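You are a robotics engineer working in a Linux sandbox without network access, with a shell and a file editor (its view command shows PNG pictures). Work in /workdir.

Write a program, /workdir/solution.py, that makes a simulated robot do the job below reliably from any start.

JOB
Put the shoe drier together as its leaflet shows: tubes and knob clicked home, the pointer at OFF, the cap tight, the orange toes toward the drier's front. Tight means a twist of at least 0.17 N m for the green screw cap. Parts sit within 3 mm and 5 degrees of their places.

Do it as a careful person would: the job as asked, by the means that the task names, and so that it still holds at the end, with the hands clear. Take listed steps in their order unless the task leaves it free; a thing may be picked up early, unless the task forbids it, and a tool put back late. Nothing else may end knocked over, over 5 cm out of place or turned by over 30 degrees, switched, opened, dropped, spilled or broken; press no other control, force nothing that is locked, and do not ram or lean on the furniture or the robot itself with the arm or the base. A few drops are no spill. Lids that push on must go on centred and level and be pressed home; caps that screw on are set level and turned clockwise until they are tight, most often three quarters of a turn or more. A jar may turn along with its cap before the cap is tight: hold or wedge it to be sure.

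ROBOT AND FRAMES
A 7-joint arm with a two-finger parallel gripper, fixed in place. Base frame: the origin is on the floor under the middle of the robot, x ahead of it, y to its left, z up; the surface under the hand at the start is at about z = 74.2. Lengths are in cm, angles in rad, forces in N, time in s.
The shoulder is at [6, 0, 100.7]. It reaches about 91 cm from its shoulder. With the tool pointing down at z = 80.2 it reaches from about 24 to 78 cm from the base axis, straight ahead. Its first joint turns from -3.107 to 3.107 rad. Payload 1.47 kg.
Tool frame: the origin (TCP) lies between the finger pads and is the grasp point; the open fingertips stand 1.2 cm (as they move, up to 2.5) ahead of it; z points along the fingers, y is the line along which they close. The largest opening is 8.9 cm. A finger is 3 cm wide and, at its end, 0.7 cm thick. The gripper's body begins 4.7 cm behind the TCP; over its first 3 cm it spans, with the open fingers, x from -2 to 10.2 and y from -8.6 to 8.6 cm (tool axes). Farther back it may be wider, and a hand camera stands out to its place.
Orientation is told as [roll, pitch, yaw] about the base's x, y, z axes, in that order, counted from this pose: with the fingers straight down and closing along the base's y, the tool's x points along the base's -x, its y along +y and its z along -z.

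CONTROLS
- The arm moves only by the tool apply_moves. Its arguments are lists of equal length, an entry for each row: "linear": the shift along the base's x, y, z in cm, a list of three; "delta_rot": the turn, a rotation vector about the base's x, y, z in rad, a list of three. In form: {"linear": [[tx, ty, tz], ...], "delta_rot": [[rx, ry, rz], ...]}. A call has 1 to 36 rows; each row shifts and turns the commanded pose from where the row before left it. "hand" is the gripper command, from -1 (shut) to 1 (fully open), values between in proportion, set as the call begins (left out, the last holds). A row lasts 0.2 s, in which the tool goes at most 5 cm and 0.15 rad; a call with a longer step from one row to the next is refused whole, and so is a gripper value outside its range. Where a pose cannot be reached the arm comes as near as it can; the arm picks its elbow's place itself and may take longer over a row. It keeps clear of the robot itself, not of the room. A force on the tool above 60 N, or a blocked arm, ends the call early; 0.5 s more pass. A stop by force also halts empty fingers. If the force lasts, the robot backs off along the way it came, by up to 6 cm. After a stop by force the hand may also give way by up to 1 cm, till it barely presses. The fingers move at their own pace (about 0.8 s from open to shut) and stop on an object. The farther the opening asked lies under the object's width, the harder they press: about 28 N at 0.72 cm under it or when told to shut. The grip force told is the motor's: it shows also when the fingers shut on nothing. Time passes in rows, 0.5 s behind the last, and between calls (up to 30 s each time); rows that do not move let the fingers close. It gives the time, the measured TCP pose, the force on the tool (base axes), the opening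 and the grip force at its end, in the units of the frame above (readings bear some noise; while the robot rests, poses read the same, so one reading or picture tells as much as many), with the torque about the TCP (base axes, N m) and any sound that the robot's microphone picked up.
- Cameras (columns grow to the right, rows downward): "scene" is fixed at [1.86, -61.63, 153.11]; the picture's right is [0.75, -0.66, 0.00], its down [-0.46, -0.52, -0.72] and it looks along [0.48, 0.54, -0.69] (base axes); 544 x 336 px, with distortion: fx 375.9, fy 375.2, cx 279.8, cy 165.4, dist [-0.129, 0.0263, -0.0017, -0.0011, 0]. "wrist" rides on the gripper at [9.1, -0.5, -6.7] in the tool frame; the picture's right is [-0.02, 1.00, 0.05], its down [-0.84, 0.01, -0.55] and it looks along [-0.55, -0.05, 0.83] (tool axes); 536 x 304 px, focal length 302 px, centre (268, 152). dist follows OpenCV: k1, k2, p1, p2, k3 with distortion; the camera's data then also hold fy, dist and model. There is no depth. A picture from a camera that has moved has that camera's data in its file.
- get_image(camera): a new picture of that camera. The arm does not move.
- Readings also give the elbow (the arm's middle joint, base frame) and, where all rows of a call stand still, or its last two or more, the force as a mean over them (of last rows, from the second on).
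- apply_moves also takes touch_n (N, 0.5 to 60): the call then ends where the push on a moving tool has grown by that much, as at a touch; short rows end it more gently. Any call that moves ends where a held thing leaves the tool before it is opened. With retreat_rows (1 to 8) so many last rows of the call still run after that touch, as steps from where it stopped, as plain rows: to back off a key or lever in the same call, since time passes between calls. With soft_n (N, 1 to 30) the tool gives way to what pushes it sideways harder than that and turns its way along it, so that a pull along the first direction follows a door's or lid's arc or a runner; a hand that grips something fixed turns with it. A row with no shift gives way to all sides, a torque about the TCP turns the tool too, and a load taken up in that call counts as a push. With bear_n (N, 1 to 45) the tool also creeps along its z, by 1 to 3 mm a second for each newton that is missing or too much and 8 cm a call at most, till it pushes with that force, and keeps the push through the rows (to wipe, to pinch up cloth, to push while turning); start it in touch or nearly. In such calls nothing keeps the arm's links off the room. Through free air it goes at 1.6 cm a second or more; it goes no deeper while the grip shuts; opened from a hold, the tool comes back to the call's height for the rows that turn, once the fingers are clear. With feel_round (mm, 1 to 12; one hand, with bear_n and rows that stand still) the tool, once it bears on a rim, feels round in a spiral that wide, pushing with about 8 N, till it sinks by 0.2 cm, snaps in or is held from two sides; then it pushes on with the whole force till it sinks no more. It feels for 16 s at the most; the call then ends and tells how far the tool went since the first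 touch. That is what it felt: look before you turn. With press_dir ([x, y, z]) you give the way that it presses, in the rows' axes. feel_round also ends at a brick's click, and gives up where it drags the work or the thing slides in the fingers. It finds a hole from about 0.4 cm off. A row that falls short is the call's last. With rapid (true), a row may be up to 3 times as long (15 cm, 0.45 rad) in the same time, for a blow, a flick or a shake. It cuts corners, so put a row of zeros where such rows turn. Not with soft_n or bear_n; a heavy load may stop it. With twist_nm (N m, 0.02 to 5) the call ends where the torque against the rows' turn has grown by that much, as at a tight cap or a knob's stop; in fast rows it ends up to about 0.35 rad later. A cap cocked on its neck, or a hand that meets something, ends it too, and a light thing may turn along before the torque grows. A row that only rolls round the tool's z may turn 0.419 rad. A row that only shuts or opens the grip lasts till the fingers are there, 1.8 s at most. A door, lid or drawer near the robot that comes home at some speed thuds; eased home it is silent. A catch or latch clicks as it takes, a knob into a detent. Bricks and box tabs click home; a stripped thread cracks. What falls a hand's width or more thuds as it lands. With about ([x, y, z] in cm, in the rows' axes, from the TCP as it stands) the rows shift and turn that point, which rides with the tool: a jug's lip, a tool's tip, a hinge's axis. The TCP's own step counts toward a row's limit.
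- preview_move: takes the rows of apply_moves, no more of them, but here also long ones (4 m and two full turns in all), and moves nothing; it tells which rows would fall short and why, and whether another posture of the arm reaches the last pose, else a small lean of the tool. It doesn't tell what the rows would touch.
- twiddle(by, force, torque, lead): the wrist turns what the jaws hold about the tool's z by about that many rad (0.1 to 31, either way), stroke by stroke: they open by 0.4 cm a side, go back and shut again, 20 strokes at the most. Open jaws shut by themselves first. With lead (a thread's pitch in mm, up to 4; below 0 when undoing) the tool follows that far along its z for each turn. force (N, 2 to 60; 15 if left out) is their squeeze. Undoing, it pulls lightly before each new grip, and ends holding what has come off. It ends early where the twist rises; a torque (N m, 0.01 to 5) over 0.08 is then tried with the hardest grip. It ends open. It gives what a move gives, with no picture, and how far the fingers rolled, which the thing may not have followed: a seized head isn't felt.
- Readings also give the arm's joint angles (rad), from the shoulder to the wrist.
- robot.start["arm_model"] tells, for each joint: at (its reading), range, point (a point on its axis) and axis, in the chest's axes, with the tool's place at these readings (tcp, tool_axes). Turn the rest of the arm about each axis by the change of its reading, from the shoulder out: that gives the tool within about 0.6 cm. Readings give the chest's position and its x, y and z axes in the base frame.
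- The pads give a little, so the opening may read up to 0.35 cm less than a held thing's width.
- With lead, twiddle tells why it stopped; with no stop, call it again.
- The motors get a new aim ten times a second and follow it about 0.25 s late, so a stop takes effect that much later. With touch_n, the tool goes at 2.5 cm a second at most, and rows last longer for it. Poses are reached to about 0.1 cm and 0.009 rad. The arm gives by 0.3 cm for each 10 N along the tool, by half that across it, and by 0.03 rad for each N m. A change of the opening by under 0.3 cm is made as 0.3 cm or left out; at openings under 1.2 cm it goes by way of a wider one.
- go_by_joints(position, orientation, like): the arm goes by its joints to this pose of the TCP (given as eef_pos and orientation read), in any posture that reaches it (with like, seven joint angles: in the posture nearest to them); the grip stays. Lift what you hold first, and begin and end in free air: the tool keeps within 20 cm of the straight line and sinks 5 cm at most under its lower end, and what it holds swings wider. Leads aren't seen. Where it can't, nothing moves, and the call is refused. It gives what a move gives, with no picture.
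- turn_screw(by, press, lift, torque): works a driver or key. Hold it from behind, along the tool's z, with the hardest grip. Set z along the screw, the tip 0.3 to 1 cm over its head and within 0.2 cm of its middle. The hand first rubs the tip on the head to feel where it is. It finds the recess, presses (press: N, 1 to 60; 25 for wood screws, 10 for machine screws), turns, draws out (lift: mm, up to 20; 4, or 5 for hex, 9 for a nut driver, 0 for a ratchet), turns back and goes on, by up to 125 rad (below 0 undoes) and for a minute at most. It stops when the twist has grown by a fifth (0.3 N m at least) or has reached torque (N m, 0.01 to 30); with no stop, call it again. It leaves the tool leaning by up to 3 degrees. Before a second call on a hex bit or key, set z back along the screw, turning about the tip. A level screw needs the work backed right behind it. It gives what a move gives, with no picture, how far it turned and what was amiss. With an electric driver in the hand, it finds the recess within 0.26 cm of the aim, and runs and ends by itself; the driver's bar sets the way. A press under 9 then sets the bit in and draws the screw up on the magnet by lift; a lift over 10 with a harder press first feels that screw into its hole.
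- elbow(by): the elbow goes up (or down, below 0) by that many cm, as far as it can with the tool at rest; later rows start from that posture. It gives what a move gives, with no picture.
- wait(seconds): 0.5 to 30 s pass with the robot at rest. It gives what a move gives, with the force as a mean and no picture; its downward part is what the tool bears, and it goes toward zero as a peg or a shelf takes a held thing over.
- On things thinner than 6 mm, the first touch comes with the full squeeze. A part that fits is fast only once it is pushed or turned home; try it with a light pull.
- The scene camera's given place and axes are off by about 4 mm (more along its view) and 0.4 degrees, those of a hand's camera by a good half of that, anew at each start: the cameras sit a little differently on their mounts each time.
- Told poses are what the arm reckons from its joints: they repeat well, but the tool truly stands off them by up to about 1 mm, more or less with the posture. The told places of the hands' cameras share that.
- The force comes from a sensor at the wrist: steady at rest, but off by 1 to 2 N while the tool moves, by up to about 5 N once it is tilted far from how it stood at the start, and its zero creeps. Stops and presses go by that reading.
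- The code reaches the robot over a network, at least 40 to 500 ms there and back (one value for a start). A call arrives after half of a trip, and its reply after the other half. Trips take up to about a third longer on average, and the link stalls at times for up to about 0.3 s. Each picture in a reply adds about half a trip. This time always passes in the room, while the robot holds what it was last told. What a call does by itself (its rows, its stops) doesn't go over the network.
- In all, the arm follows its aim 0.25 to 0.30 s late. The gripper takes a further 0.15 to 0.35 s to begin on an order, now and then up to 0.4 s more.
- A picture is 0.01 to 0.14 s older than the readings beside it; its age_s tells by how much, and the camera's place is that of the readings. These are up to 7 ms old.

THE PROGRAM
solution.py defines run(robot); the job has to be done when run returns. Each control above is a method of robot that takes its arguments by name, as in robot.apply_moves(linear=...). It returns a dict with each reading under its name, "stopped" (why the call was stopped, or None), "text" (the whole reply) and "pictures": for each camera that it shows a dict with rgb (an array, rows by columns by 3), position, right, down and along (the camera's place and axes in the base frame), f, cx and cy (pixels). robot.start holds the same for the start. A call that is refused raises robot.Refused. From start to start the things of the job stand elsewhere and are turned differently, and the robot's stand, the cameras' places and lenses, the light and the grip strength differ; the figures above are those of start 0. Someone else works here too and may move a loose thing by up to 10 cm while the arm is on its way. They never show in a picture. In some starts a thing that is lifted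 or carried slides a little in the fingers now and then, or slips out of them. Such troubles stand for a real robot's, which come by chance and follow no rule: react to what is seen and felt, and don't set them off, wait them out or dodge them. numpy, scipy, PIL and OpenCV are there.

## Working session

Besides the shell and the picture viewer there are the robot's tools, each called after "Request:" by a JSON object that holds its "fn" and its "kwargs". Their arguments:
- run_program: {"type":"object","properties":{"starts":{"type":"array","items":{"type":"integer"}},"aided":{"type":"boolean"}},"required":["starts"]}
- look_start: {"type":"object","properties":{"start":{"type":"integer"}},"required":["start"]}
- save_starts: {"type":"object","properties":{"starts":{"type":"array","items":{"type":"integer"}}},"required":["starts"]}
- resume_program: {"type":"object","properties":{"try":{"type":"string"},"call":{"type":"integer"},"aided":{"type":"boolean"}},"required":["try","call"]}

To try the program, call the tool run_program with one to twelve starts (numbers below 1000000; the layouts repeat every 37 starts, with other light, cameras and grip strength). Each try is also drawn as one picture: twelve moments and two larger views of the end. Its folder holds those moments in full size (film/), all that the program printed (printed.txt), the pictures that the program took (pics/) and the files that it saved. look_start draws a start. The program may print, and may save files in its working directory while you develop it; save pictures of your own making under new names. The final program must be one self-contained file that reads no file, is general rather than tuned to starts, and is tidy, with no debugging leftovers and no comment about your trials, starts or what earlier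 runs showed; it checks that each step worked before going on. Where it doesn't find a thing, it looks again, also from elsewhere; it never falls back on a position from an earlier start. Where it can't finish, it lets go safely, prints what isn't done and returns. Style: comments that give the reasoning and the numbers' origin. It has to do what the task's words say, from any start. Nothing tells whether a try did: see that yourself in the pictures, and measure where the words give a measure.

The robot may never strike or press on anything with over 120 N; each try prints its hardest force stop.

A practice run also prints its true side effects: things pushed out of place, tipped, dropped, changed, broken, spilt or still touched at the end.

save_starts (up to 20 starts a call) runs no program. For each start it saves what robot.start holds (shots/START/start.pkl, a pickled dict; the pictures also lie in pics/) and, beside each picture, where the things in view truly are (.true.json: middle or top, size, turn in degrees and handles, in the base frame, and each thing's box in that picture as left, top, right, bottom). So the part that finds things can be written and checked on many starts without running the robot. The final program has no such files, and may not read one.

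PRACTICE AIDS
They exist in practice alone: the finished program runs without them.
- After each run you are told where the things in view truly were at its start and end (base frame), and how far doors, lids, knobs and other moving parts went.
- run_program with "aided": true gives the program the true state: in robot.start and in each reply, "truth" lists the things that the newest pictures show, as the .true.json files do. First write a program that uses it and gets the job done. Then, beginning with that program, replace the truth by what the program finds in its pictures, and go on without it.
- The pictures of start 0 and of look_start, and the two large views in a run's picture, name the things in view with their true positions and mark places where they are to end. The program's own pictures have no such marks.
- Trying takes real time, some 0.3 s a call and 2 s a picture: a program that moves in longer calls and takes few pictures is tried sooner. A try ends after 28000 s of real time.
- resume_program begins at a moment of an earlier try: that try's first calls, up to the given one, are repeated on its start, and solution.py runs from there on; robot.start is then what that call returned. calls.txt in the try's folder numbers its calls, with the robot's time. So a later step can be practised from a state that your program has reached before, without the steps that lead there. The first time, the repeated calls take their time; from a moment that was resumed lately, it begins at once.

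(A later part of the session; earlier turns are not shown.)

```bash
cd /workdir && cat src/70_bench.py
```

```text
# ---------------------------------------------------------------------------------------------
# What is known about the table, and moving about over it
# ---------------------------------------------------------------------------------------------

Part = namedtuple("Part", "kind pose")
FINE, COARSE = Grid((-30, -100), (105, 100), 0.5), Grid((-30, -100), (105, 100), 1.0)
SURE, LIKELY, POSSIBLE = 0.73, 0.62, 0.45  # scores: true parts reach 0.65 to 0.95, look-alikes up to 0.65
ROOMY = 2.0                # cm; more clearance than this is not asked for
CLUTTER_BERTH = 1.5        # cm; the skyline can be this much too slim
LINK_RADIUS = 6.0


class Bench:
    """The base, the parts and the things in the way."""

    def __init__(self, base, scale):
        self.base, self.scale = base, scale
        self.table = base.t[2] - BASE_HEIGHT * scale
        self.insert_top = self.table + INSERT_TOP * scale
        self.body = Solid(BASE_SECTIONS, scale)
        self.kinds = {name: Kind(name, scale) for name in SECTIONS}
        # What shows of a part on an insert: knob and cap lie on its top, the others stand in pockets.
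        self.packed = {name: Kind(name, scale, 0 if name in ("knob", "cap") else INSERT_TOP - POCKET_FLOOR)
                       for name in SECTIONS}
        # What shows of a part that is sunk into the base.
        self.seated = {step.name: Kind(step.name, scale, step.mouth - step.stop if step.stop < 0 else 0)
                       for step in STEPS}
        self.loose = []      # Parts
        self.unsure = set()  # those that need a close look before they are taken
        self.mistaken = []   # what a close look showed not to be a part
        self.fitted = {}     # step: the height of its part, from the moment it is set in
        self.inserts = self.mat = np.zeros(FINE.x.shape, np.uint8)
        self.leaflet, self.clutter = None, np.zeros((0, 3))

    def seat(self, step, height):
        """The pose, in the base's frame, of the step's part with its foot at this height."""
        return Pose(np.eye(3), self.scale * np.r_[step.place, height])

    def fitted_part(self, step):
        return Part(self.kinds[step.name], self.base @ self.seat(step, self.fitted[step]))

    def parts(self, but=None):
        """All the parts but a loose one or a step's."""
        return ([part for part in self.loose if part is not but]
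                + [self.fitted_part(step) for step in self.fitted if step is not but])

    def floor(self, point):
        """The height of what lies under a point."""
        if (np.abs(self.base.local(point)[:2]) < np.array(BASE_HALF) * self.scale).all():
            return self.base.t[2]
        return self.insert_top if FINE.value(self.inserts, point) else self.table

    def floor_under(self, part):
        """The height of the table, insert or base that a part is on, going by its own height."""
        low = part.pose(part.kind.vertices)[:, 2].min()
        return self.table if low < self.table + 0.5 else self.insert_top if low < self.table + 4 else self.base.t[2]

    def fit_base(self, guess, views, covers=(), reaches=(6, 4, 2, 1.5)):
        """The Fit of the base with all that is on it. The cedar block is no help: the cap comes over it."""
        fitted = [(self.seated[step.name], self.seat(step, height)) for step, height in self.fitted.items()]
        hiding = [*self.loose, *covers, *((kind, guess @ at) for kind, at in fitted if kind.name == "cedar")]
        matcher = base_matcher(self.scale, [part for part in fitted if part[0].name != "cedar"], hiding)
        return fit_pose(guess, views, matcher, reaches, (0.5, 0.5, 0, 0, 0, 0.05))

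    def refit_base(self, views, covers=()):
        """Brings the base's pose up to date, and tells whether it was found near the old one."""
        for reaches in ((6, 4, 2, 1.5), (24, 16, 12, 8, 6, 4, 2, 1.5)):
            fit = self.fit_base(self.base, views, covers, reaches)
            note("base", fit.support, fit.count, (fit.pose.t - self.base.t)[:2], fit.pose.yaw - self.base.yaw)
            if fit.support > CONFIRMED and fit.count > 50:
                self.base = fit.pose
                return True
        return False

    def refit_loose(self, part, view):
        """A loose part's pose from a close look, or None if it is no longer there."""
        kind, known = part
        upright = known.tilt < 0.3
        shown = Kind(kind.name, self.scale, max(0.0, self.floor_under(part) - known.t[2]) / self.scale * upright)
        freedom = (0.3, 0.3, 0, 0, 0, 0 if kind.round and upright else 0.05)
        score, _, pose = settle(shown, known, [view], freedom, self.parts(but=part), (8, 5, 3, 2, 1.5))
        note("refit", kind.name, score, pose.t - known.t)
        return pose if score > 0.5 and norm(pose.t - known.t) < 0.7 else None

    def sight(self, name, spot, views, states):
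        """The best Sighting of this kind of part near a spot, on any of the floors about it."""
        kind, found = self.kinds[name], []
        floors = {self.floor(spot + (x, y, 0)) for x, y in itertools.product((-3.5, 0, 3.5), repeat=2)}
        for floor, state in itertools.product(floors, states):
            covers = self.parts() + ([(self.body, self.base)] if floor < self.base.t[2] and state != PROPPED else [])
            shown = self.packed[name] if floor == self.insert_top and state == UPRIGHT else kind
            found.append(examine(shown, spot, views, floor, state, covers))
        score, _, pose = max(found, key=lambda s: s.score)
        if score <= 0 or self.occupied(kind, pose):
            return Sighting(0.0, kind, None)
        score -= 0.08 * sum(other.kind is kind and overlap(kind, pose, *other) for other in self.mistaken)
        return Sighting(score, kind, right_way_round(kind, pose, views))

    def occupied(self, kind, pose):
        """Whether the base or a known part is in this place already."""
        return any(overlap(kind, pose, *other) for other in [*self.parts(), (self.body, self.base)])

    def looks_seated(self, step, views):
        """Whether the views show the step's part where it is taken to be.

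        From above, an empty seat has much the same outline as its part, so a nozzle is told by its colour.
        """
        shown, pose = self.seated[step.name], self.fitted_part(step).pose
        views = best_views(views, pose(shown.middle)) or views
        if "nozzle" in step.name:
            note("in seat", colour_match(shown, pose, views)[0])
            return colour_match(shown, pose, views)[0] > 0.45
        fit = fit_pose(pose, views, part_matcher(shown, self.parts(but=step)), (4, 2, 1.5), (0.05, 0.05, 0.2, 0, 0, 0))
        note("in seat", fit.support, fit.pose.t - pose.t)
        return fit.support > 0.5

    def search(self, name, count, views, upset, grid=FINE):
        """Adds up to `count` parts of a kind to the loose ones, and gives their scores.

        Fallen ones are allowed for if the kind is `upset`, or too few are plainly upright.
        """
        found, best = [], []
        for states in ([] if upset else [[UPRIGHT]]) + [[UPRIGHT, LYING], [PROPPED]]:
            heights = self.table + self.scale * np.array([2.8, 5.6] if states == [UPRIGHT] else [1.0, 2.8, 5.6, 7.2])
            for spot in colour_spots(views, COLOUR[name], grid, heights, 32):
                if sum(s.score > SURE for s in best) == count and states != [UPRIGHT]:
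                    break
                if radius(spot) > 93 or abs(azimuth(spot)) > 2.1:
                    continue  # out of the hand's reach
                if self.leaflet and distance_to(spot, LEAFLET, self.leaflet) < -0.5:
                    continue  # the leaflet pictures every part
                places = [(self.body, self.base), *(s[1:] for s in best if s.score < SURE)]
                if PROPPED in states and all(distance_to(spot, *place) > 5 for place in places):
                    continue
                found, best = found + [self.sight(name, spot, views, states)], []
                for sighting in sorted(found, key=lambda s: -s.score):
                    if (sighting.score > POSSIBLE and len(best) < count
                            and not any(overlap(*sighting[1:], *other[1:]) for other in best)):
                        best.append(sighting)
        self.loose += [Part(kind, pose) for _, kind, pose in best]
        self.unsure |= {Part(kind, pose) for score, kind, pose in best if score < SURE or pose.tilt > 0.01}
        return [s.score for s in best]

    def find_parts(self, views, steps, upset):
        """Finds the parts for these steps, and tells whether all are likely to have been found."""
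        self.inserts = cardboard_plan(views, FINE, self.insert_top)
        self.leaflet = find_leaflet(views, COARSE, self.table)
        self.loose, names, scores = [], [step.name for step in steps], []
        # The tallest first: a piece of a large part can pass for a small one.
        for name in sorted(set(names), key=lambda name: -self.kinds[name].height):
            scores += self.search(name, names.count(name), views, name in upset)
        note("scores", np.array(scores))
        return sum(score > LIKELY for score in scores) == len(steps)

    def map_clutter(self, views):
        known = self.parts() + [(self.body, self.base)] + ([(LEAFLET, self.leaflet)] if self.leaflet else [])
        tops = skyline(views, COARSE, self.table, known)
        tops[np.hypot(COARSE.x - SHOULDER[0], COARSE.y) > 102] = 0  # beyond the hand's farthest corner
        for x, y, _ in (pose(kind.middle) for kind, pose in self.loose):
            tops[np.hypot(COARSE.x - x, COARSE.y - y) < 3] = 0  # where a part stands, nothing else does
        heights = np.arange(1, TALLEST, 2.0)
        solid = heights[:, None, None] <= tops
        shell = solid & ~ndimage.binary_erosion(solid, border_value=1) & (np.indices(solid.shape).sum(0) % 2 == 0)
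        level, row, column = np.nonzero(shell)
        self.clutter = np.c_[COARSE.x[row, column], COARSE.y[row, column], self.table + heights[level]]
        self.mat = np.uint8(colour_plan(views, "mat", FINE, self.table)[0] > 0.5)

    def obstacles(self, but=None):
        top = self.scale * np.array([(x, y, 0) for x in range(-11, 12) for y in range(-6, 7)])
        cells = self.inserts[::3, ::3] > 0
        inserts = np.c_[FINE.x[::3, ::3][cells], FINE.y[::3, ::3][cells], np.full(cells.sum(), self.insert_top)]
        known = [self.base(np.r_[top, self.body.skin[::2]]), inserts]
        known += [self.leaflet(LEAFLET.skin[::5] - (0, 0.5, 0))] if self.leaflet else []  # it tips easily
        return Obstacles(np.concatenate(known + [pose(kind.skin) for kind, pose in self.parts(but)]), self.clutter)

    def free_spots(self, near, obstacles):
        """A few (cost, place) on the mat with room all round them, well within reach and away from its edges."""
        cells = cv2.erode(self.mat, disc(2.5 / FINE.cell))[::3, ::3] > 0
        spots = np.c_[FINE.x[::3, ::3][cells], FINE.y[::3, ::3][cells], np.full(cells.sum(), self.table)]
        room = cKDTree(obstacles.points[:, :2]).query(spots[:, :2])[0]
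        stretch = np.maximum(0, np.abs(norm(spots[:, :2] - SHOULDER[:2]) - 47) - 12)
        sides = ConvexHull(spots[:, :2]).equations
        brink = np.maximum(0, 12 + (spots[:, :2] @ sides[:, :2].T + sides[:, 2]).max(1))
        costs = 0.5 * np.maximum(0, 9 - room) + 0.3 * stretch + 0.1 * brink + 0.02 * norm(spots - near)
        chosen = []
        for i in np.argsort(costs):
            if len(chosen) < 6 and room[i] > 3.5 and all(norm(spots[i] - spot) > 7 for _, spot in chosen):
                chosen.append((costs[i], spots[i]))
        return chosen


def distance_to(point, solid, pose):
    return box_distance(pose.local([point]), solid.box)[0]


def overlap(kind, pose, other, other_pose):
    core = pose(kind.middle + 0.5 * (kind.skin - kind.middle))
    return (box_distance(other_pose.local(core), other.box) < 0).mean() > 0.15


class Obstacles:
    """Points on everything that the arm must not touch."""

    def __init__(self, known, clutter):
        self.points = np.r_[known, clutter]
        self.berth = np.r_[np.zeros(len(known)), np.full(len(clutter), CLUTTER_BERTH)]

    def clearance(self, joints, opening, held=None):
        """The least gap (ROOMY at most) to the hand, the forearm and a Part held in the tool's frame."""
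        tool, elbow, wrist = forward(joints)
        gaps = [ROOMY]
        bodies = [(tool, np.r_[finger_boxes(opening), BODY_BOXES])]
        for pose, boxes in bodies + ([(tool @ held.pose, held.kind.box)] if held else []):
            local, pad = pose.local(self.points), ROOMY + CLUTTER_BERTH
            near = ((local > boxes[:, 0].min(0) - pad) & (local < boxes[:, 1].max(0) + pad)).all(1)
            gaps.append((box_distance(local[near], boxes) - self.berth[near]).min(initial=ROOMY))
        high = self.points[:, 2] > min(elbow[2], wrist[2]) - LINK_RADIUS - ROOMY - CLUTTER_BERTH
        to_forearm = segment_distance(self.points[high], elbow, wrist) - LINK_RADIUS - self.berth[high]
        return min(*gaps, to_forearm.min(initial=ROOMY))

    def corridor(self, poses, opening):
        """For a straight run through these poses: a cost, and the joints at the first; None if it is barred."""
        options = []
        for swing in SWINGS:
            postures = list(itertools.takewhile(lambda q: q is not None, (posture(pose, swing) for pose in poses)))
            if len(postures) == len(poses) and np.ptp(postures, axis=0).max() < 1:
                gap = min(self.clearance(joints, opening) for joints in postures)
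                if gap > 0.1:
                    options.append((2 * abs(swing) + 2 * max(0.0, 1.2 - gap), postures[0]))
                break
        return options[0] if options else None

    def route(self, start, goal, opening, held):
        """The lowest clear way between two (pose, joints): straight on, or up, across and down."""
        ends = [(pose.t, self.clearance(joints, opening, held)) for pose, joints in (start, goal)]
        level = max(start[0].t[2], goal[0].t[2])
        best = (-math.inf, None)
        for z in [0.0, *np.arange(level, 128, 4)]:
            hoisted = [within_reach(pose.raised(z - pose.t[2])) for pose, _ in (start, goal) if pose.t[2] < z - 1]
            if None in hoisted:
                continue
            stops, spare = [start, *hoisted, goal], 0.0
            for (_, a), (_, b) in zip(stops, stops[1:]):
                # Roughly every 2 cm of the hand's way: lever arms of the joints, in cm.
                count = 3 + int(np.abs(b - a) @ [60, 50, 50, 40, 25, 25, 12] / 2.5)
                for joints in np.linspace(a, b, count)[1:]:
                    if spare > best[0]:
                        place = forward(joints)[0].t
                        wanted = min(ROOMY, *(gap + 0.2 * norm((place - end)[:2]) for end, gap in ends)) - 0.2
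                        spare = min(spare, self.clearance(joints, opening, held) - wanted)
            if spare > best[0]:
                best = (spare, stops[1:])
            if spare >= 0:
                break
        if best[0] < -ROOMY - 0.5:
            raise Trouble("there is no clear way for the hand")
        return best[1]
```

```bash
cd /workdir && cat src/80_grasps.py src/85_survey.py
```

```text
# ---------------------------------------------------------------------------------------------
# Choosing grasps
# ---------------------------------------------------------------------------------------------

# Ways to hold each part, the best first: the axis along which the fingers close, the y and z of the
# point that lies between the pads, and how far the fingertips reach past that point.
GRIPS = {
    "cedar": [("any", 0, 3.1, 0.6), ("any", 0, 2.2, 1.0)],
    "filter": [("x", 0, 5.4, 0.8), ("y", 0, 5.4, 0.8), ("y", 0, 3.2, 1.2)],
    "knob": [("any", 0, 1.05, 0.6), ("any", 0, 1.45, 0.4), ("any", 0, 0.3, 0.4)],
    "cap": [("any", 0, 1.8, 0.8), ("any", 0, 0.9, 0.8)],
    "short tube": [("y", 0, 5.8, 1.4), ("x", 0, 5.8, 1.4)],
    "long tube": [("y", 0, 10.8, 1.4), ("x", 0, 10.8, 1.4)],
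    "blue nozzle": [("y", 0, 5.2, 1.6), ("x", 0, 5.2, 1.6)],
    "orange nozzle": [("x", -1.0, 5.8, 1.6), ("y", 0, 1.3, 0.8), ("x", -2.3, 7.3, 1.0)],
}
# Under this height on the part the fingers would meet the base, the neck or the tube when it is home.
LOWEST_FINGER = {"cedar": 2.45, "filter": 4.3, "knob": 0.4, "cap": 0.6, "short tube": 2.9, "long tube": 2.9,
                 "blue nozzle": 0.3, "orange nozzle": 0.3}
HOVER = 1.2  # cm between a part and its seat, at least, when the hand arrives: the part may have slid
PLAY = 2.2   # cm by which the fingers open wider than a part to take it
RELEASE = 1.0  # and to let it go; more could brush a neighbour
STEEPEST = 1.35  # rad from the vertical; slanted farther, the wrist comes too near the table

# `hold` is the tool's pose in the part's frame; `back` is the way along the fingers that frees them of
# the part, and `lift` the way up that frees the part of a pocket.
Grasp = namedtuple("Grasp", "cost hold lean width opening back lift")
Plan = namedtuple("Plan", "cost part grasp pick_joints goal")


def fingertips(hold, width):
    return hold(box_corners(finger_boxes(width)[[0, 4]]))


def lowest(tool, *openings):
    """The height of the hand's lowest point, less a margin that is small for the fingers."""
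    fingers = np.concatenate([finger_boxes(opening) for opening in openings])
    return min(tool(box_corners(fingers))[:, 2].min() - 0.12, tool(box_corners(BODY_BOXES))[:, 2].min() - 0.4)


def grasps(part, scale, floor):
    """The ways to take a part as it lies on its floor."""
    kind, pose = part
    fallen, lift = pose.tilt > 0.3, max(3.0, floor + 1.5 - pose.t[2])
    level = math.atan2(pose.R[2, 1], pose.R[2, 0]) if abs(pose.R[2, 2]) < 0.95 else 0.0
    yaws = {"y": [0, math.pi], "x": [math.pi / 2, -math.pi / 2], "any": level + np.radians(range(0, 360, 30))}
    found = []
    for rank, (axis, y, z, past) in enumerate(GRIPS[kind.name]):
        # A slanted finger's low corner clears the floor only if the part lies near that corner.
        pads = [(0.0, past * scale), *itertools.product((0.6, -0.6, 1.1, -1.1), (0.7, 0.3) if fallen else (0.5,))]
        pads += [(0.0, 0.3), (1.1, 0.0), (-1.1, 0.0)] if fallen else []
        for yaw, lean in itertools.product(yaws[axis], np.radians(np.arange(-180, 180, 5 if fallen else 7.5))):
            axes = rot_z(yaw) @ rot_y(lean) @ TOOL_DOWN
            slant = math.acos(np.clip(-(pose.R @ axes)[2, 2], -1, 1))
            if slant > (STEEPEST if fallen else 1.1) or abs((pose.R @ axes)[2, 1]) > 0.35:
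                continue
            for aside, depth in pads:
                tips = Pose(axes, scale * np.array([0, y, z]) + axes @ [aside, 0, depth])
                skin = tips.local(kind.skin)
                between = skin[(np.abs(skin[:, 0]) < 1.5) & (skin[:, 2] < 0.05)]
                if len(between) < 4 or pose(tips.t)[2] - 1.5 * math.sin(slant) < floor:
                    continue
                width = 2 * np.abs(between[between[:, 2] > -3.8, 1]).max(initial=0.5)
                opening = min(FULL_OPENING, 2 * np.abs(between[:, 1]).max() + PLAY)
                hold = tips.backed(tip_ahead(width))
                if (lowest(pose @ hold, width, opening) > floor
                        and box_distance(hold.local(kind.skin), BODY_BOXES).min() > 0.3):
                    cost = 2 * rank + 2.5 * abs(aside) + 8 * max(0.0, 0.5 - depth) + (slant if fallen else 4 * slant)
                    found.append(Grasp(cost, hold, lean, width, opening, 1.2 - between[:, 2].min(), lift))
    return found


def way_to_take(obstacles, pose, grasp):
    tool = pose @ grasp.hold
    return obstacles.corridor([tool.backed(grasp.back + 1), tool, tool.raised(grasp.lift)], grasp.opening)


def choose(options, obstacles, part, goals, joints):
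    """The cheapest Plan whose grasp is free at the part and at one of the goals, or None.

    goals(grasp) gives (cost, pose of the part, height from which it comes down).
    """
    best = None
    for grasp in options:
        if best and grasp.cost > best.cost:
            break
        targets = goals(grasp)
        pick = targets and way_to_take(obstacles, part.pose, grasp)
        for extra, goal, drop in targets if pick else ():
            cost = grasp.cost + pick[0] + extra + 0.1 * abs(pick[1][6] - joints[6])
            tool = goal @ grasp.hold
            if best and cost > best.cost:
                continue
            place = obstacles.corridor([tool.raised(drop), tool, tool.backed(grasp.back)], grasp.width + RELEASE)
            if place:
                cost += place[0] + 0.1 * abs(pick[1][6] - place[1][6])
                if best is None or cost < best.cost:
                    best = Plan(cost, part, grasp, pick[1], goal)
    return best


def fitting_goals(arm, bench, step):
    """For choose(): the ways round in which a grasp can bring the step's part to its seat."""
    kind, seat = bench.kinds[step.name], bench.base @ bench.seat(step, step.stop)
    drop = (step.rim - step.stop) * bench.scale + HOVER
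    turns = kind.twins if kind.two_way else [0]
    rims = bench.base(BASE_RIMS[0][::8] * bench.scale)

    def goals(grasp):
        if (abs(grasp.lean) > (0.01 if kind.round else 0.55)
                or fingertips(grasp.hold, grasp.width)[:, 2].min() < LOWEST_FINGER[kind.name] * bench.scale):
            return []
        found = []
        for goal in (seat.turned(turn * UP, seat.t) for turn in turns):
            tool = goal.raised(drop) @ grasp.hold
            if arm.would_see(tool, goal.raised(drop).t):  # lining up needs the part's foot and the base in view
                seen = np.mean([arm.would_see(tool, point) for point in rims])
                found.append((3 * max(0.0, 0.7 - seen), goal, drop))
        return found

    return goals


def shortfall(kind, rest, grasp):
    """How far over this resting pose the grasp has to let the part go, as a fingertip meets the mat first.
    A squat part may fall a few mm; None if it is more."""
    tool = rest @ grasp.hold
    if -tool.R[2, 2] < math.cos(STEEPEST) or abs(tool.R[2, 1]) > 0.35:
        return None
    fall = max(0.0, -lowest(tool, grasp.width, grasp.opening))
    return fall if fall <= (0.35 if kind.round else 0.0) else None


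def resting_goals(bench, part, state):
    """For choose(): free places on the mat at which a grasp can put a part UPRIGHT, or else LYING in such a
    way that a second grasp can stand it up."""
    kind, obstacles = part.kind, bench.obstacles(but=part)
    free = [(cost, Pose(rot_z(azimuth(spot) + yaw), spot)) for cost, spot in bench.free_spots(part.pose.t, obstacles)
            for yaw in np.radians(range(0, 360, 45))]
    upright = kind.resting(np.eye(3))
    # From its back, the orange nozzle needs more of a turn than the hand has room for; a little short, it rights itself.
    tilts = (0.0, 0.1, 0.2) if kind.name == "orange nozzle" else (0.0,)
    rests = [(kind.resting(rot([-tilt, 0, 0])), [(cost + 60 * tilt, place) for cost, place in free])
             for tilt in tilts if state == UPRIGHT]
    for rest in kind.attitudes(LYING) if state == LYING else ():
        onward = {}  # the best second grasp for each way that the hand can be turned
        for grasp in sorted(grasps(Part(kind, rest), bench.scale, 0.0), key=lambda g: g.cost):
            if len(onward) < 8 and shortfall(kind, upright, grasp) is not None:
                onward.setdefault(grasp.hold.R.tobytes(), grasp)
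        usable = [(cost, place, next((g for g in onward.values() if way_to_take(obstacles, place @ rest, g)), None))
                  for cost, place in free]
        places = [(cost + grasp.cost, place) for cost, place, grasp in usable if grasp]
        rests += [(kind.resting(rest.R @ rot_z(turn)), places) for turn in kind.twins]

    def goals(grasp):
        falls = [shortfall(kind, rest, grasp) for rest, _ in rests]
        return [(cost + 8 * fall, place @ rest, 2.0) for (rest, places), fall in zip(rests, falls) if fall is not None
                for cost, place in places]

    return goals


def drag_plan(bench, part):
    """For a hemmed-in part: the pose and joints with the shut fingertips on its back, and the shift that
    draws it into the open. None if there is no room even for that."""
    obstacles, skin, middle = bench.obstacles(but=part), part.pose(part.kind.skin), part.pose(part.kind.middle)
    back = np.r_[middle[:2], skin[norm((skin - middle)[:, :2]) < 2.4, 2].max()]
    walls = cKDTree(obstacles.points[obstacles.points[:, 2] > skin[:, 2].min() + 0.5, :2])
    options = []
    for heading, length in itertools.product(np.radians(range(0, 360, 20)), (3.0, 6.0)):
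        shift = length * rot_z(heading)[:, 0]
        gaps = [walls.query((skin + share * shift)[:, :2])[0].min() for share in np.linspace(0, 1, 7)]
        floor = bench.floor(middle + shift)
        if (min(gaps) < min(gaps[0], 1.0) or floor != bench.floor_under(part)
                or floor == bench.table and not FINE.value(bench.mat, middle + 1.5 * shift)):
            continue
        for lean, turn in itertools.product((0.0, 0.25, 0.5, 0.75), np.radians(range(0, 360, 90))):
            axes = rot_z(heading) @ rot_y(lean) @ rot_z(turn) @ TOOL_DOWN
            tips = fingertips(Pose(axes, np.zeros(3)), 0.0)
            tool = Pose(axes, back - tips[tips[:, 2] < tips[:, 2].min() + 0.01].mean(0))
            options.append((2 * lean - min(gaps[-1], 5.0), tool, shift))
    for _, tool, shift in sorted(options, key=lambda option: option[0]):
        way = obstacles.corridor([tool.raised(HOVER), tool, tool.shifted(shift)], 0.0)
        if way:
            return tool, way[1], shift
    return None


def pressing_pose(top, obstacles, tool, spins):
    """An upright pose, or nearly so, with the shut fingertips on this point, and its joints.

    Under load the hand creeps outward. On a part that `spins`, the fingertips' edge is therefore laid along
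    that way, so that the creep points at the part's axis.
    """
    options = []
    for lean, turn in itertools.product((0.0, 0.15, 0.3), np.radians(range(-180, 180, 15))):
        pose = Pose(rot_z(azimuth(top)) @ rot_y(-lean) @ rot_z(turn) @ TOOL_DOWN, top).backed(tip_ahead(0))
        way = obstacles.corridor([pose.raised(HOVER), pose], 0.0)
        if way:
            cost = way[0] + 10 * lean + 0.15 * norm(rot_vector(pose.R @ tool.R.T)) + 4 * spins * abs(math.sin(turn))
            options.append((cost, pose, way[1]))
    if not options:
        raise Trouble("there is no room to press it home")
    return min(options, key=lambda option: option[0])[1:]


# ---------------------------------------------------------------------------------------------
# Looking round with the hand camera
# ---------------------------------------------------------------------------------------------

SURVEY_HEIGHT = 122.0  # of the camera; the fingertips then pass 6 cm over the tallest thing
SAFE_HEIGHT = 109.0    # of the TCP: clear of everything on the table
BASE_TOP = 80.0        # about; the true height is fitted
# Rings of the survey: the camera's distance from the shoulder, its outward pitch, and azimuths (degrees).
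RINGS = [(72, 0.0, (-50, -30, -10, 10, 30, 50)), (56, 0.0, (56, 28, 0, -28, -56)), (43, -0.15, (-52, -18, 18, 52))]
WIDER_RINGS = [(64, 0.1, (-80, -60, -40, -20, 0, 20, 40, 60, 80)), (48, -0.1, (75, 45, 15, -15, -45, -75))]
WIDEST = 1.8  # rad to either side; farther round, the hand would be behind the robot
YAWS = np.radians(np.arange(0, 360, 6))


def rise(arm):
    """Straight up to the safe height, and inward only as far as the arm's length demands."""
    while arm.aim.t[2] < SAFE_HEIGHT - 1:
        stop = within_reach(arm.aim.raised(min(12.0, SAFE_HEIGHT - arm.aim.t[2])))
        if stop is None:
            arm.glide(arm.aim.raised(4))
        else:
            arm.swing(*stop)


def views_from(arm, poses):
    """Pictures from these high poses, or from as near to them as the arm gets."""
    rise(arm)
    views = []
    for stop in filter(None, map(within_reach, poses)):
        arm.swing(*stop)
        views.append(arm.look())
    return views


def survey(arm, heading, rings):
    """Overlapping pictures from above, over a sector round the heading."""
    pitch = math.atan2(-arm.mount.R[0, 2], arm.mount.R[2, 2])
    side = 1 if azimuth(arm.tool.t) < heading else -1
    poses = []
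    for distance, outward, angles in rings:
        for angle in np.clip(heading + side * np.radians(angles), -WIDEST, WIDEST):
            axes = rot_z(angle + math.pi) @ rot_y(pitch + outward) @ TOOL_DOWN
            poses.append(Pose(axes, polar(distance, angle, SURVEY_HEIGHT) - axes @ arm.mount.t))
    return views_from(arm, poses)


def round_about(point, z):
    """Four upright tool poses at this height, from which the slanting camera sees a point from all sides."""
    turned = [rot_z(azimuth(point) + math.pi + turn) @ TOOL_DOWN for turn in (-2.3, -0.8, 0.8, 2.3)]
    return [Pose(axes, np.r_[point[:2], z] + 0.2 * (z - point[2]) * axes[:, 0]) for axes in turned]


def search_base(views, near, z, scales):
    """The base's rough pose and scale, and the view that shows it best; the views nearest to a point come first."""
    spotted = []
    for view in sorted(views, key=lambda v: norm(v.camera.t - near)):
        middle = view.on_level(view.centre[None], z)[0]
        spotted.append((*spot_base(view, Grid(middle - 36, middle + 36, 0.4), z, scales, YAWS), view))
        if spotted[-1][0] > 0.45 and len(spotted) > 1:
            break
    return max(spotted, key=lambda s: s[0])[1:]


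def find_base(arm):
    """Finds the base, and on it the kit's scale and the hand camera's errors. Gives a Bench and the views taken."""
    scene = View(arm.robot.get_image(camera="scene")["pictures"]["scene"], Lens())
    guess = spot_base(scene, Grid((15, -75), (85, 75), 0.5), BASE_TOP, [1.0], YAWS)[1].t
    views, freedom = [], (2, 2, 2, 0, 0, 0.1)
    for heading, rings in ((azimuth(guess), RINGS), (0.0, WIDER_RINGS)):
        views += survey(arm, heading, rings)
        pose, scale, view = search_base(views, guess, BASE_TOP, (0.94, 1.0, 1.06))
        fit = fit_pose(pose, [view], base_matcher(scale), (8, 5, 3), freedom)
        views += views_from(arm, round_about(fit.pose.t, SAFE_HEIGHT))
        showing = [v for v in views if v.shows(v.project(fit.pose(BASE_RIMS[0] * scale))).mean() > 0.6] or [view]
        for reaches in ((12, 10, 8, 6, 4, 3), (6, 4, 3, 2), (2, 1.5, 1.5)):
            fit = fit_pose(fit.pose, showing, base_matcher(scale), reaches, freedom, calibrate=True)
            scale *= fit.growth
        if fit.support > 0.8:
            balance(views, fit.pose, scale)
            return Bench(fit.pose, scale), views
        arm.lens.error[:] = 0
        for view in views:
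            view.correct()
    raise Trouble("the drier's base is not to be seen")
```

```bash
cd /workdir && cat src/88_hand.py
```

```text
# ---------------------------------------------------------------------------------------------
# Handling one part
# ---------------------------------------------------------------------------------------------

# The seats' chamfers take a part from about 0.15 cm off, and the arm lands up to 0.1 cm off its aim. Further
# tries go mostly along the hand's x, which the camera sees worst and the fingers do not fix.
TRIES = [[(0, 0), (0, 0), (0.17, 0), (-0.17, 0)],
         [(0, 0), (0, 0.15), (0, -0.15), (0.34, 0), (-0.34, 0)],
         [(0, 0), (0.2, 0.15), (-0.2, -0.15), (-0.2, 0.15), (0.2, -0.15)]]
HARDEST_PRESS = 50.0  # N; push fits take up to about 42, and the arm stops itself at 60
TIGHT = 0.45          # N m; the job asks for 0.17, and the seal alone can rub with 0.3 before the cap is down
THREAD_LEAD = 0.048   # cm for each rad


class Hand:
    """Fetches parts and fits them."""

    def __init__(self, arm, bench):
        self.arm, self.bench = arm, bench
        self.held = None   # a Part, in the tool's frame
        self.grasp = None  # the Grasp, as long as the fingers are round a part

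    def in_hand(self):
        return Part(self.held.kind, self.arm.tool @ self.held.pose)

    def travel(self, goal, joints=None):
        arm = self.arm
        joints = any_posture(goal) if joints is None else joints
        if joints is None:
            raise Trouble("the place is out of reach")
        for stop in self.bench.obstacles().route((arm.aim, arm.joints), (goal, joints), arm.opening, self.held):
            arm.swing(*stop)

    def look_at_base(self):
        """A picture by which the base's pose is brought up to date: it is light, and shifts as it is worked on."""
        view = self.arm.look()
        if not self.bench.refit_base([view], [self.in_hand()] if self.held else []):
            raise Trouble("the base is no longer where it was seen")
        return view

    # ----- Taking and leaving -----

    def inspect(self, part):
        """Looks for a loose part anew, from close by: from afar the two ends of a fallen one look much alike."""
        arm, bench, middle = self.arm, self.bench, part.pose(part.kind.middle)
        obstacles, views = bench.obstacles(), []
        for poses in zip(*(round_about(middle, middle[2] + height) for height in (14, 19, 24, 30))):
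            stops = [(pose, joints) for pose, joints in filter(None, map(within_reach, poses))
                     if arm.would_see(pose, middle) and obstacles.clearance(joints, FULL_OPENING) >= ROOMY]
            if stops:
                self.travel(*stops[0])
                arm.open(FULL_OPENING)
                views.append(arm.look())
        bench.unsure.discard(part)
        if len(views) < 2:  # it cannot be seen any better than it was
            return
        bench.loose.remove(part)
        scores = bench.search(part.kind.name, 1, views, True, Grid(middle - 8, middle + 8, FINE.cell))
        note("inspect", scores, len(views), scores and (bench.loose[-1].pose.t, bench.loose[-1].pose.R[:, 2]), part.pose.t, part.pose.R[:, 2])
        if max(scores, default=0) < (POSSIBLE + LIKELY) / 2:
            bench.mistaken.append(part)
            raise Trouble("from close by, it is not where it seemed to be")
        bench.unsure.discard(bench.loose[-1])

    def drag(self, part, tool, joints, shift):
        """Draws a part along its floor under the shut fingertips."""
        arm, bench = self.arm, self.bench
        arm.shut()
        self.travel(tool.raised(HOVER), joints)
        arm.glide(arm.trimmed(arm.aim), still=2)
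        arm.tare()
        if not arm.touch(arm.aim.raised(bench.floor_under(part) + 0.4 - lowest(arm.aim, 0.0)), 3, step=0.15):
            raise Trouble("it was not felt under the fingertips")
        arm.lean(6)
        arm.move(arm.aim.shifted(shift), step=0.4, touch_n=15)
        arm.glide(arm.aim.backed(3), step=1.0)
        bench.loose.remove(part)
        bench.loose.append(Part(part.kind, part.pose.shifted(shift)))
        bench.unsure.add(bench.loose[-1])

    def pick(self, plan, insist):
        """With `insist`, a place just confirmed from above is trusted even if the close look is unclear."""
        arm, bench, kind, grasp = self.arm, self.bench, plan.part.kind, plan.grasp
        ready = (plan.part.pose @ grasp.hold).backed(grasp.back + 1)
        # It may have been moved a little: a slanted hand goes below its top only after seeing it in its place.
        dip = plan.part.pose(kind.vertices)[:, 2].max() + 1 - lowest(ready, grasp.opening)
        above = within_reach(ready.raised(dip)) if dip > 0 else None
        wary = above and arm.would_see(above[0], plan.part.pose(kind.middle))
        for stop in [above] * bool(wary) + [(ready, plan.pick_joints)]:
            self.travel(*stop)
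            arm.open(grasp.opening)
            pose = bench.refit_loose(plan.part, arm.look())
            if pose is None and not insist:
                raise Trouble("it is no longer where it was seen")
        tool = (pose or plan.part.pose) @ grasp.hold
        arm.glide(arm.trimmed(tool.backed(grasp.back)))
        self.grasp = grasp
        if arm.touch(arm.aim.backed(-grasp.back), 6, step=0.4):
            raise Trouble("the fingers met something on their way to it")
        self.grip()
        # The pads centre the part and square it up; only along them does the hand's small error remain.
        self.held = Part(kind, grasp.hold.inverse().shifted(arm.tool.local(tool.t) * [1, 0, 1]))
        bench.loose.remove(plan.part)
        arm.glide(arm.aim.raised(grasp.lift), step=1.0)

    def grip(self):
        self.arm.shut()
        note("grip", self.arm.opening - self.grasp.width)
        if abs(self.arm.opening - self.grasp.width) > 0.8:  # on a nozzle's curved flanks the pads may bear elsewhere
            raise Trouble("the fingers did not close on it as planned")

    def let_go(self):
        """Opens the fingers a little and draws them off what they are round."""
        arm, grasp = self.arm, self.grasp
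        self.held = self.grasp = None
        if arm.opening < grasp.opening - 0.3:
            arm.open(max(arm.opening, grasp.width) + RELEASE)
        arm.glide(arm.aim.backed(grasp.back), step=1.0)

    def put_down(self, goal):
        """Sets the held part down on the mat."""
        arm, part = self.arm, Part(self.held.kind, goal)
        self.travel(goal.raised(2) @ self.held.pose.inverse())
        if not arm.touch(arm.aim.raised(-3), 3, step=0.2):
            raise Trouble("the mat was not felt under it")
        self.bench.loose.append(part)
        if goal.tilt > 0.05:
            self.bench.unsure.add(part)  # it may rock or roll as it is let go
        self.let_go()

    def set_aside(self):
        """Draws the held part out of wherever it is, and puts it on a free place."""
        arm, bench, hold = self.arm, self.bench, self.held.pose.inverse()
        arm.move(arm.aim.raised(5), step=1.0)
        obstacles, options = bench.obstacles(), []
        for state in (UPRIGHT, LYING):
            for cost, goal, drop in resting_goals(bench, self.in_hand(), state)(self.grasp):
                tool = goal @ hold
                way = obstacles.corridor([tool.raised(drop), tool, tool.backed(self.grasp.back)], arm.opening + RELEASE)
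                if way:
                    options.append((cost + way[0], goal))
            if options:
                return self.put_down(min(options, key=lambda option: option[0])[1])
        raise Trouble("there is no free place to put it")

    def leave_here(self):
        """The last resort: the held part is lowered onto whatever is under it, so that it does not fall."""
        arm = self.arm
        arm.move(arm.aim.raised(self.bench.table - arm.aim.t[2]), step=0.4, touch_n=3)
        self.let_go()

    # ----- Setting a part into its seat. `mouth` is its pose there, in the base's frame. -----

    def over(self, mouth, height, offset=(0.0, 0.0)):
        """The tool's pose that holds the part this high over the mouth, shifted along the hand's x and y."""
        tool = (self.bench.base @ mouth).raised(height) @ self.held.pose.inverse()
        return tool.shifted(offset[0] * np.cross(UP, tool.R[:, 1]) + offset[1] * tool.R[:, 1])

    def depth(self, mouth):
        return (self.bench.base @ mouth).t[2] - self.in_hand().pose.t[2]

    def gauge(self, ledge, aside):
        """Measures how the part sits in the fingers, since it may have slid or swivelled on the way.

        The slanting camera cannot tell a slide along the fingers from a shift across them, so the part is
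        first lowered onto its seat's rim, which gives its height. It is set `aside` toward one finger,
        where the touch cannot swivel it.
        """
        arm, kind = self.arm, self.held.kind
        if arm.touch(arm.trimmed(self.over(ledge, 0.6, aside)), 3, step=0.15):
            arm.glide(arm.aim.raised(0.5))
        view = self.look_at_base()
        arm.glide(arm.trimmed(self.over(ledge, -self.depth(ledge), aside)))
        if not arm.touch(arm.aim.raised(-1.8), 2.5, step=0.1):
            raise Trouble("the rim of its seat was not felt")
        note("touch", -self.depth(ledge))
        felt = view.tool @ arm.tool.inverse() @ self.in_hand().pose.raised(self.depth(ledge))
        arm.glide(arm.aim.raised(0.7))
        # The pads square up every part but the orange nozzle, whose flanks are rounded.
        skew = 0.012 if kind.name == "orange nozzle" else 0.003
        # A wide search finds a swivelled part but may be misled by shadows: it counts only if it is plainly better.
        fits = [fit_pose(felt, [view], part_matcher(kind, count=400), reaches,
                         (0.1, 0.06, 0.01, 0.003, swivel * (0.3 if kind.round else 1), skew), view.tool.backed(-1))
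                for reaches, swivel in (((2, 2, 1.5), 0.02), ((14, 10, 7, 5, 3, 2, 1.5), 0.08))]
        fit = fits[1] if fits[1].support > fits[0].support + 0.08 else fits[0]
        note("held", np.array([f.support for f in fits]), (fit.pose.t - felt.t)[:3] @ view.tool.R[:, :2], rot_vector(fit.pose.R @ felt.R.T) @ view.tool.R[:, 1])
        pose = with_pointer(kind, fit.pose if fit.support > 0.6 else felt, [view])
        self.held = Part(kind, view.tool.inverse() @ pose)

    def sink(self, mouth, depth):
        """Lowers the part for as long as it gets on under a light push, and tells whether that is this deep."""
        arm, reached = self.arm, 0.0
        while True:
            arm.touch(arm.aim.raised(self.depth(mouth) - depth - 0.5), 5, step=0.15)
            note("sink", self.depth(mouth) - depth, ((self.in_hand().pose.t - (self.bench.base @ mouth).t) * [1, 1, 0]) @ arm.tool.R[:, :2])
            if self.depth(mouth) > max(depth - 0.2, 0.6 * depth):
                return True
            if self.depth(mouth) < reached + 0.07:
                return False
            reached = self.depth(mouth)
            for _ in range(3):  # it has caught on the chamfer or rubs in the hole: let that guide it
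                arm.lean(11, pliant=True)

    def insert(self, step, goal):
        arm, bench = self.arm, self.bench
        mouth, ledge = (Pose(bench.base.R.T @ goal.R, bench.seat(step, z).t) for z in (step.mouth, step.rim))
        # A dark foot is held toward the camera, so that it shows against the white top and not against its hole.
        # The cap has 0.45 cm of play round the cedar block.
        aside = (0.9 if step.rim == 0 else 0.0, 1.0 if step.name == "cap" else 0.6)
        high = self.over(ledge, 3.0, aside)
        self.travel(high if any_posture(high) is not None else self.over(ledge, HOVER, aside))
        for offsets in TRIES:
            self.look_at_base()
            self.gauge(ledge, aside)
            if norm(rot_vector(self.over(ledge, 0).R @ arm.tool.R.T)) > 0.5:  # from afar, the pointer was misjudged
                self.travel(self.over(ledge, 3.0))
            arm.glide(arm.trimmed(self.over(ledge, 0.5)), still=2)
            arm.tare()
            self.look_at_base()
            for again, offset in enumerate(offsets):
                start = arm.trimmed(self.over(mouth, 0.35, offset))  # trimmed by where the last try landed
                if again:
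                    arm.glide(arm.aim.raised(max(0.4, start.t[2] + 0.2 - arm.aim.t[2])), step=0.5)
                if not arm.touch(start, 4, step=0.2) and self.sink(mouth, (step.mouth - step.stop) * bench.scale):
                    return
            arm.glide(arm.aim.raised(self.depth(ledge) + HOVER), step=0.5)
            arm.glide(arm.trimmed(self.over(ledge, HOVER, aside)))
        raise Trouble("it does not go into its seat")

    # ----- Making it fast -----

    def snapped(self):
        """A catch snaps as it takes, and pops if it comes off again."""
        return [sound for sound in self.arm.sounds if sound in ("snap", "pop")][-1:] == ["snap"]

    def touch_top(self, step):
        """Sets the shut fingers on the step's part, and tells how far it stands proud of its home; None if
        there is no part to be felt."""
        arm, bench = self.arm, self.bench
        top = bench.base(bench.seat(step, step.home).t) + bench.kinds[step.name].height * UP
        tool, joints = pressing_pose(top, bench.obstacles(but=step), arm.aim, spins=step.name == "knob")
        self.travel(tool.raised(HOVER), joints)
        arm.shut()
        arm.tare()
        felt = arm.touch(arm.trimmed(tool.raised(-0.6)), 3, step=0.15)
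        note("top", arm.tool.t[2] - tool.t[2])
        return arm.tool.t[2] - tool.t[2] if felt else None

    def feels_seated(self, step, height):
        """Whether the step's part is there, and no higher than this."""
        proud = self.touch_top(step)
        self.arm.glide(self.arm.aim.raised(3))
        return proud is not None and -0.3 < proud < (height - step.home) * self.bench.scale + 0.27

    def press(self, step):
        """Pushes on the part's top, harder and harder, until it snaps in."""
        arm = self.arm
        if self.touch_top(step) is None:
            raise Trouble("it is not felt in its seat")
        clear = arm.aim.raised(3)
        for _ in range(24):
            if self.snapped() or arm.force[2] > HARDEST_PRESS - 2:
                break
            arm.lean(HARDEST_PRESS)
        note("pressed", arm.force.round(), arm.sounds)
        arm.glide(clear, step=0.5)
        if not self.snapped():
            raise Trouble("it did not click home")

    def straddle(self, step, tips):
        """Brings the upright, open fingers round the step's round part, their tips this high over its foot."""
        arm, (kind, pose) = self.arm, self.bench.fitted_part(step)
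        width = 2 * kind.sections[0, 1]
        tool = Pose(rot_z(hand_yaw(arm.aim)) @ TOOL_DOWN, pose.t).raised(tips + tip_ahead(width))
        self.grasp = Grasp(0, None, 0, width, width + RELEASE, kind.height - tips + 1.5, 0)
        arm.open(width + RELEASE)
        arm.glide(arm.trimmed(tool.raised(arm.tool.t[2] - tool.t[2])))
        if arm.touch(arm.trimmed(tool), 6, step=0.4):
            raise Trouble("the fingers met something on their way to it")

    def room_to_turn(self, step, sign):
        """How far the upright hand can turn about the step's part, clockwise (sign -1) or the other way."""
        arm, obstacles = self.arm, self.bench.obstacles(but=step)

        def free(turn):
            joints = arm.joints - sign * turn * np.eye(7)[6]  # the last joint turns against the hand's yaw
            inward = abs(joints[6]) < max(1.7, abs(arm.joints[6]))
            return inward and obstacles.clearance(joints, self.grasp.opening) > 0.1

        return max(itertools.takewhile(free, np.arange(0.1, 4.7, 0.1)), default=0.0)

    def pointer_error(self, step):
        """By how much the knob's pointer is turned from OFF, as seen from just over the knob."""
        if self.arm.opening < 3:  # nearly shut fingers hide the knob
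            self.arm.open(4)
        view = self.look_at_base()
        error = pointer_turn(*self.bench.fitted_part(step), [view])
        note("pointer", error and np.degrees(error))
        if error is None:
            raise Trouble("its pointer is not to be seen")
        return error

    def point_knob(self, step):
        """Turns the knob to OFF. That has to be done while it sits loose: once clicked home, it no longer turns."""
        arm = self.arm
        for tolerance in np.radians([1.5, 2, 2.5, 3.5]):
            error = self.pointer_error(step)
            if abs(error) < tolerance:
                return
            self.straddle(step, 0.5)
            self.grip()
            arm.glide(arm.aim.turned(-error * UP, arm.aim.t), turn=0.05)
            self.let_go()
        raise Trouble("its pointer does not stay at OFF")

    def screw(self, step):
        """Screws the cap down stroke by stroke, and tightens it."""
        arm = self.arm
        self.straddle(step, 0.75)
        clockwise = self.room_to_turn(step, -1)
        stroke = min(clockwise + self.room_to_turn(step, 1), 3.0)
        if stroke < 0.5:
            raise Trouble("there is no room to turn it")
        start = arm.aim.turned(max(0.0, stroke - clockwise) * UP, arm.aim.t)
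        for _ in range(math.ceil(20 / stroke)):  # the thread is less than two turns long
            arm.glide(start, still=2)
            arm.tare()
            self.grip()
            arm.lean(7)
            end = arm.aim.turned(-stroke * UP, arm.aim.t).raised(-THREAD_LEAD * stroke)
            if arm.move(end, turn=0.1, twist_nm=0.1) and self.tighten():
                break
            arm.open(self.grasp.opening)
        else:
            raise Trouble("it does not get tight")
        self.let_go()
        if not self.feels_seated(step, step.home):
            raise Trouble("it is tight but not down")

    def tighten(self):
        """Turns on in small steps, as a stopped stroke springs back. Pushing down keeps the base from turning along."""
        arm, twists = self.arm, []
        for _ in range(3):
            arm.lean(14)
        while len(twists) < 40 and max(twists, default=0) < TIGHT:
            arm.glide(arm.aim.turned(-0.015 * UP, arm.tool.t), still=2)
            twists.append(arm.twist)
        note("twists", np.array(twists))
        return twists[-1] >= TIGHT or np.mean(twists[-4:]) > 0.21  # pads that slip short of TIGHT have done enough
```

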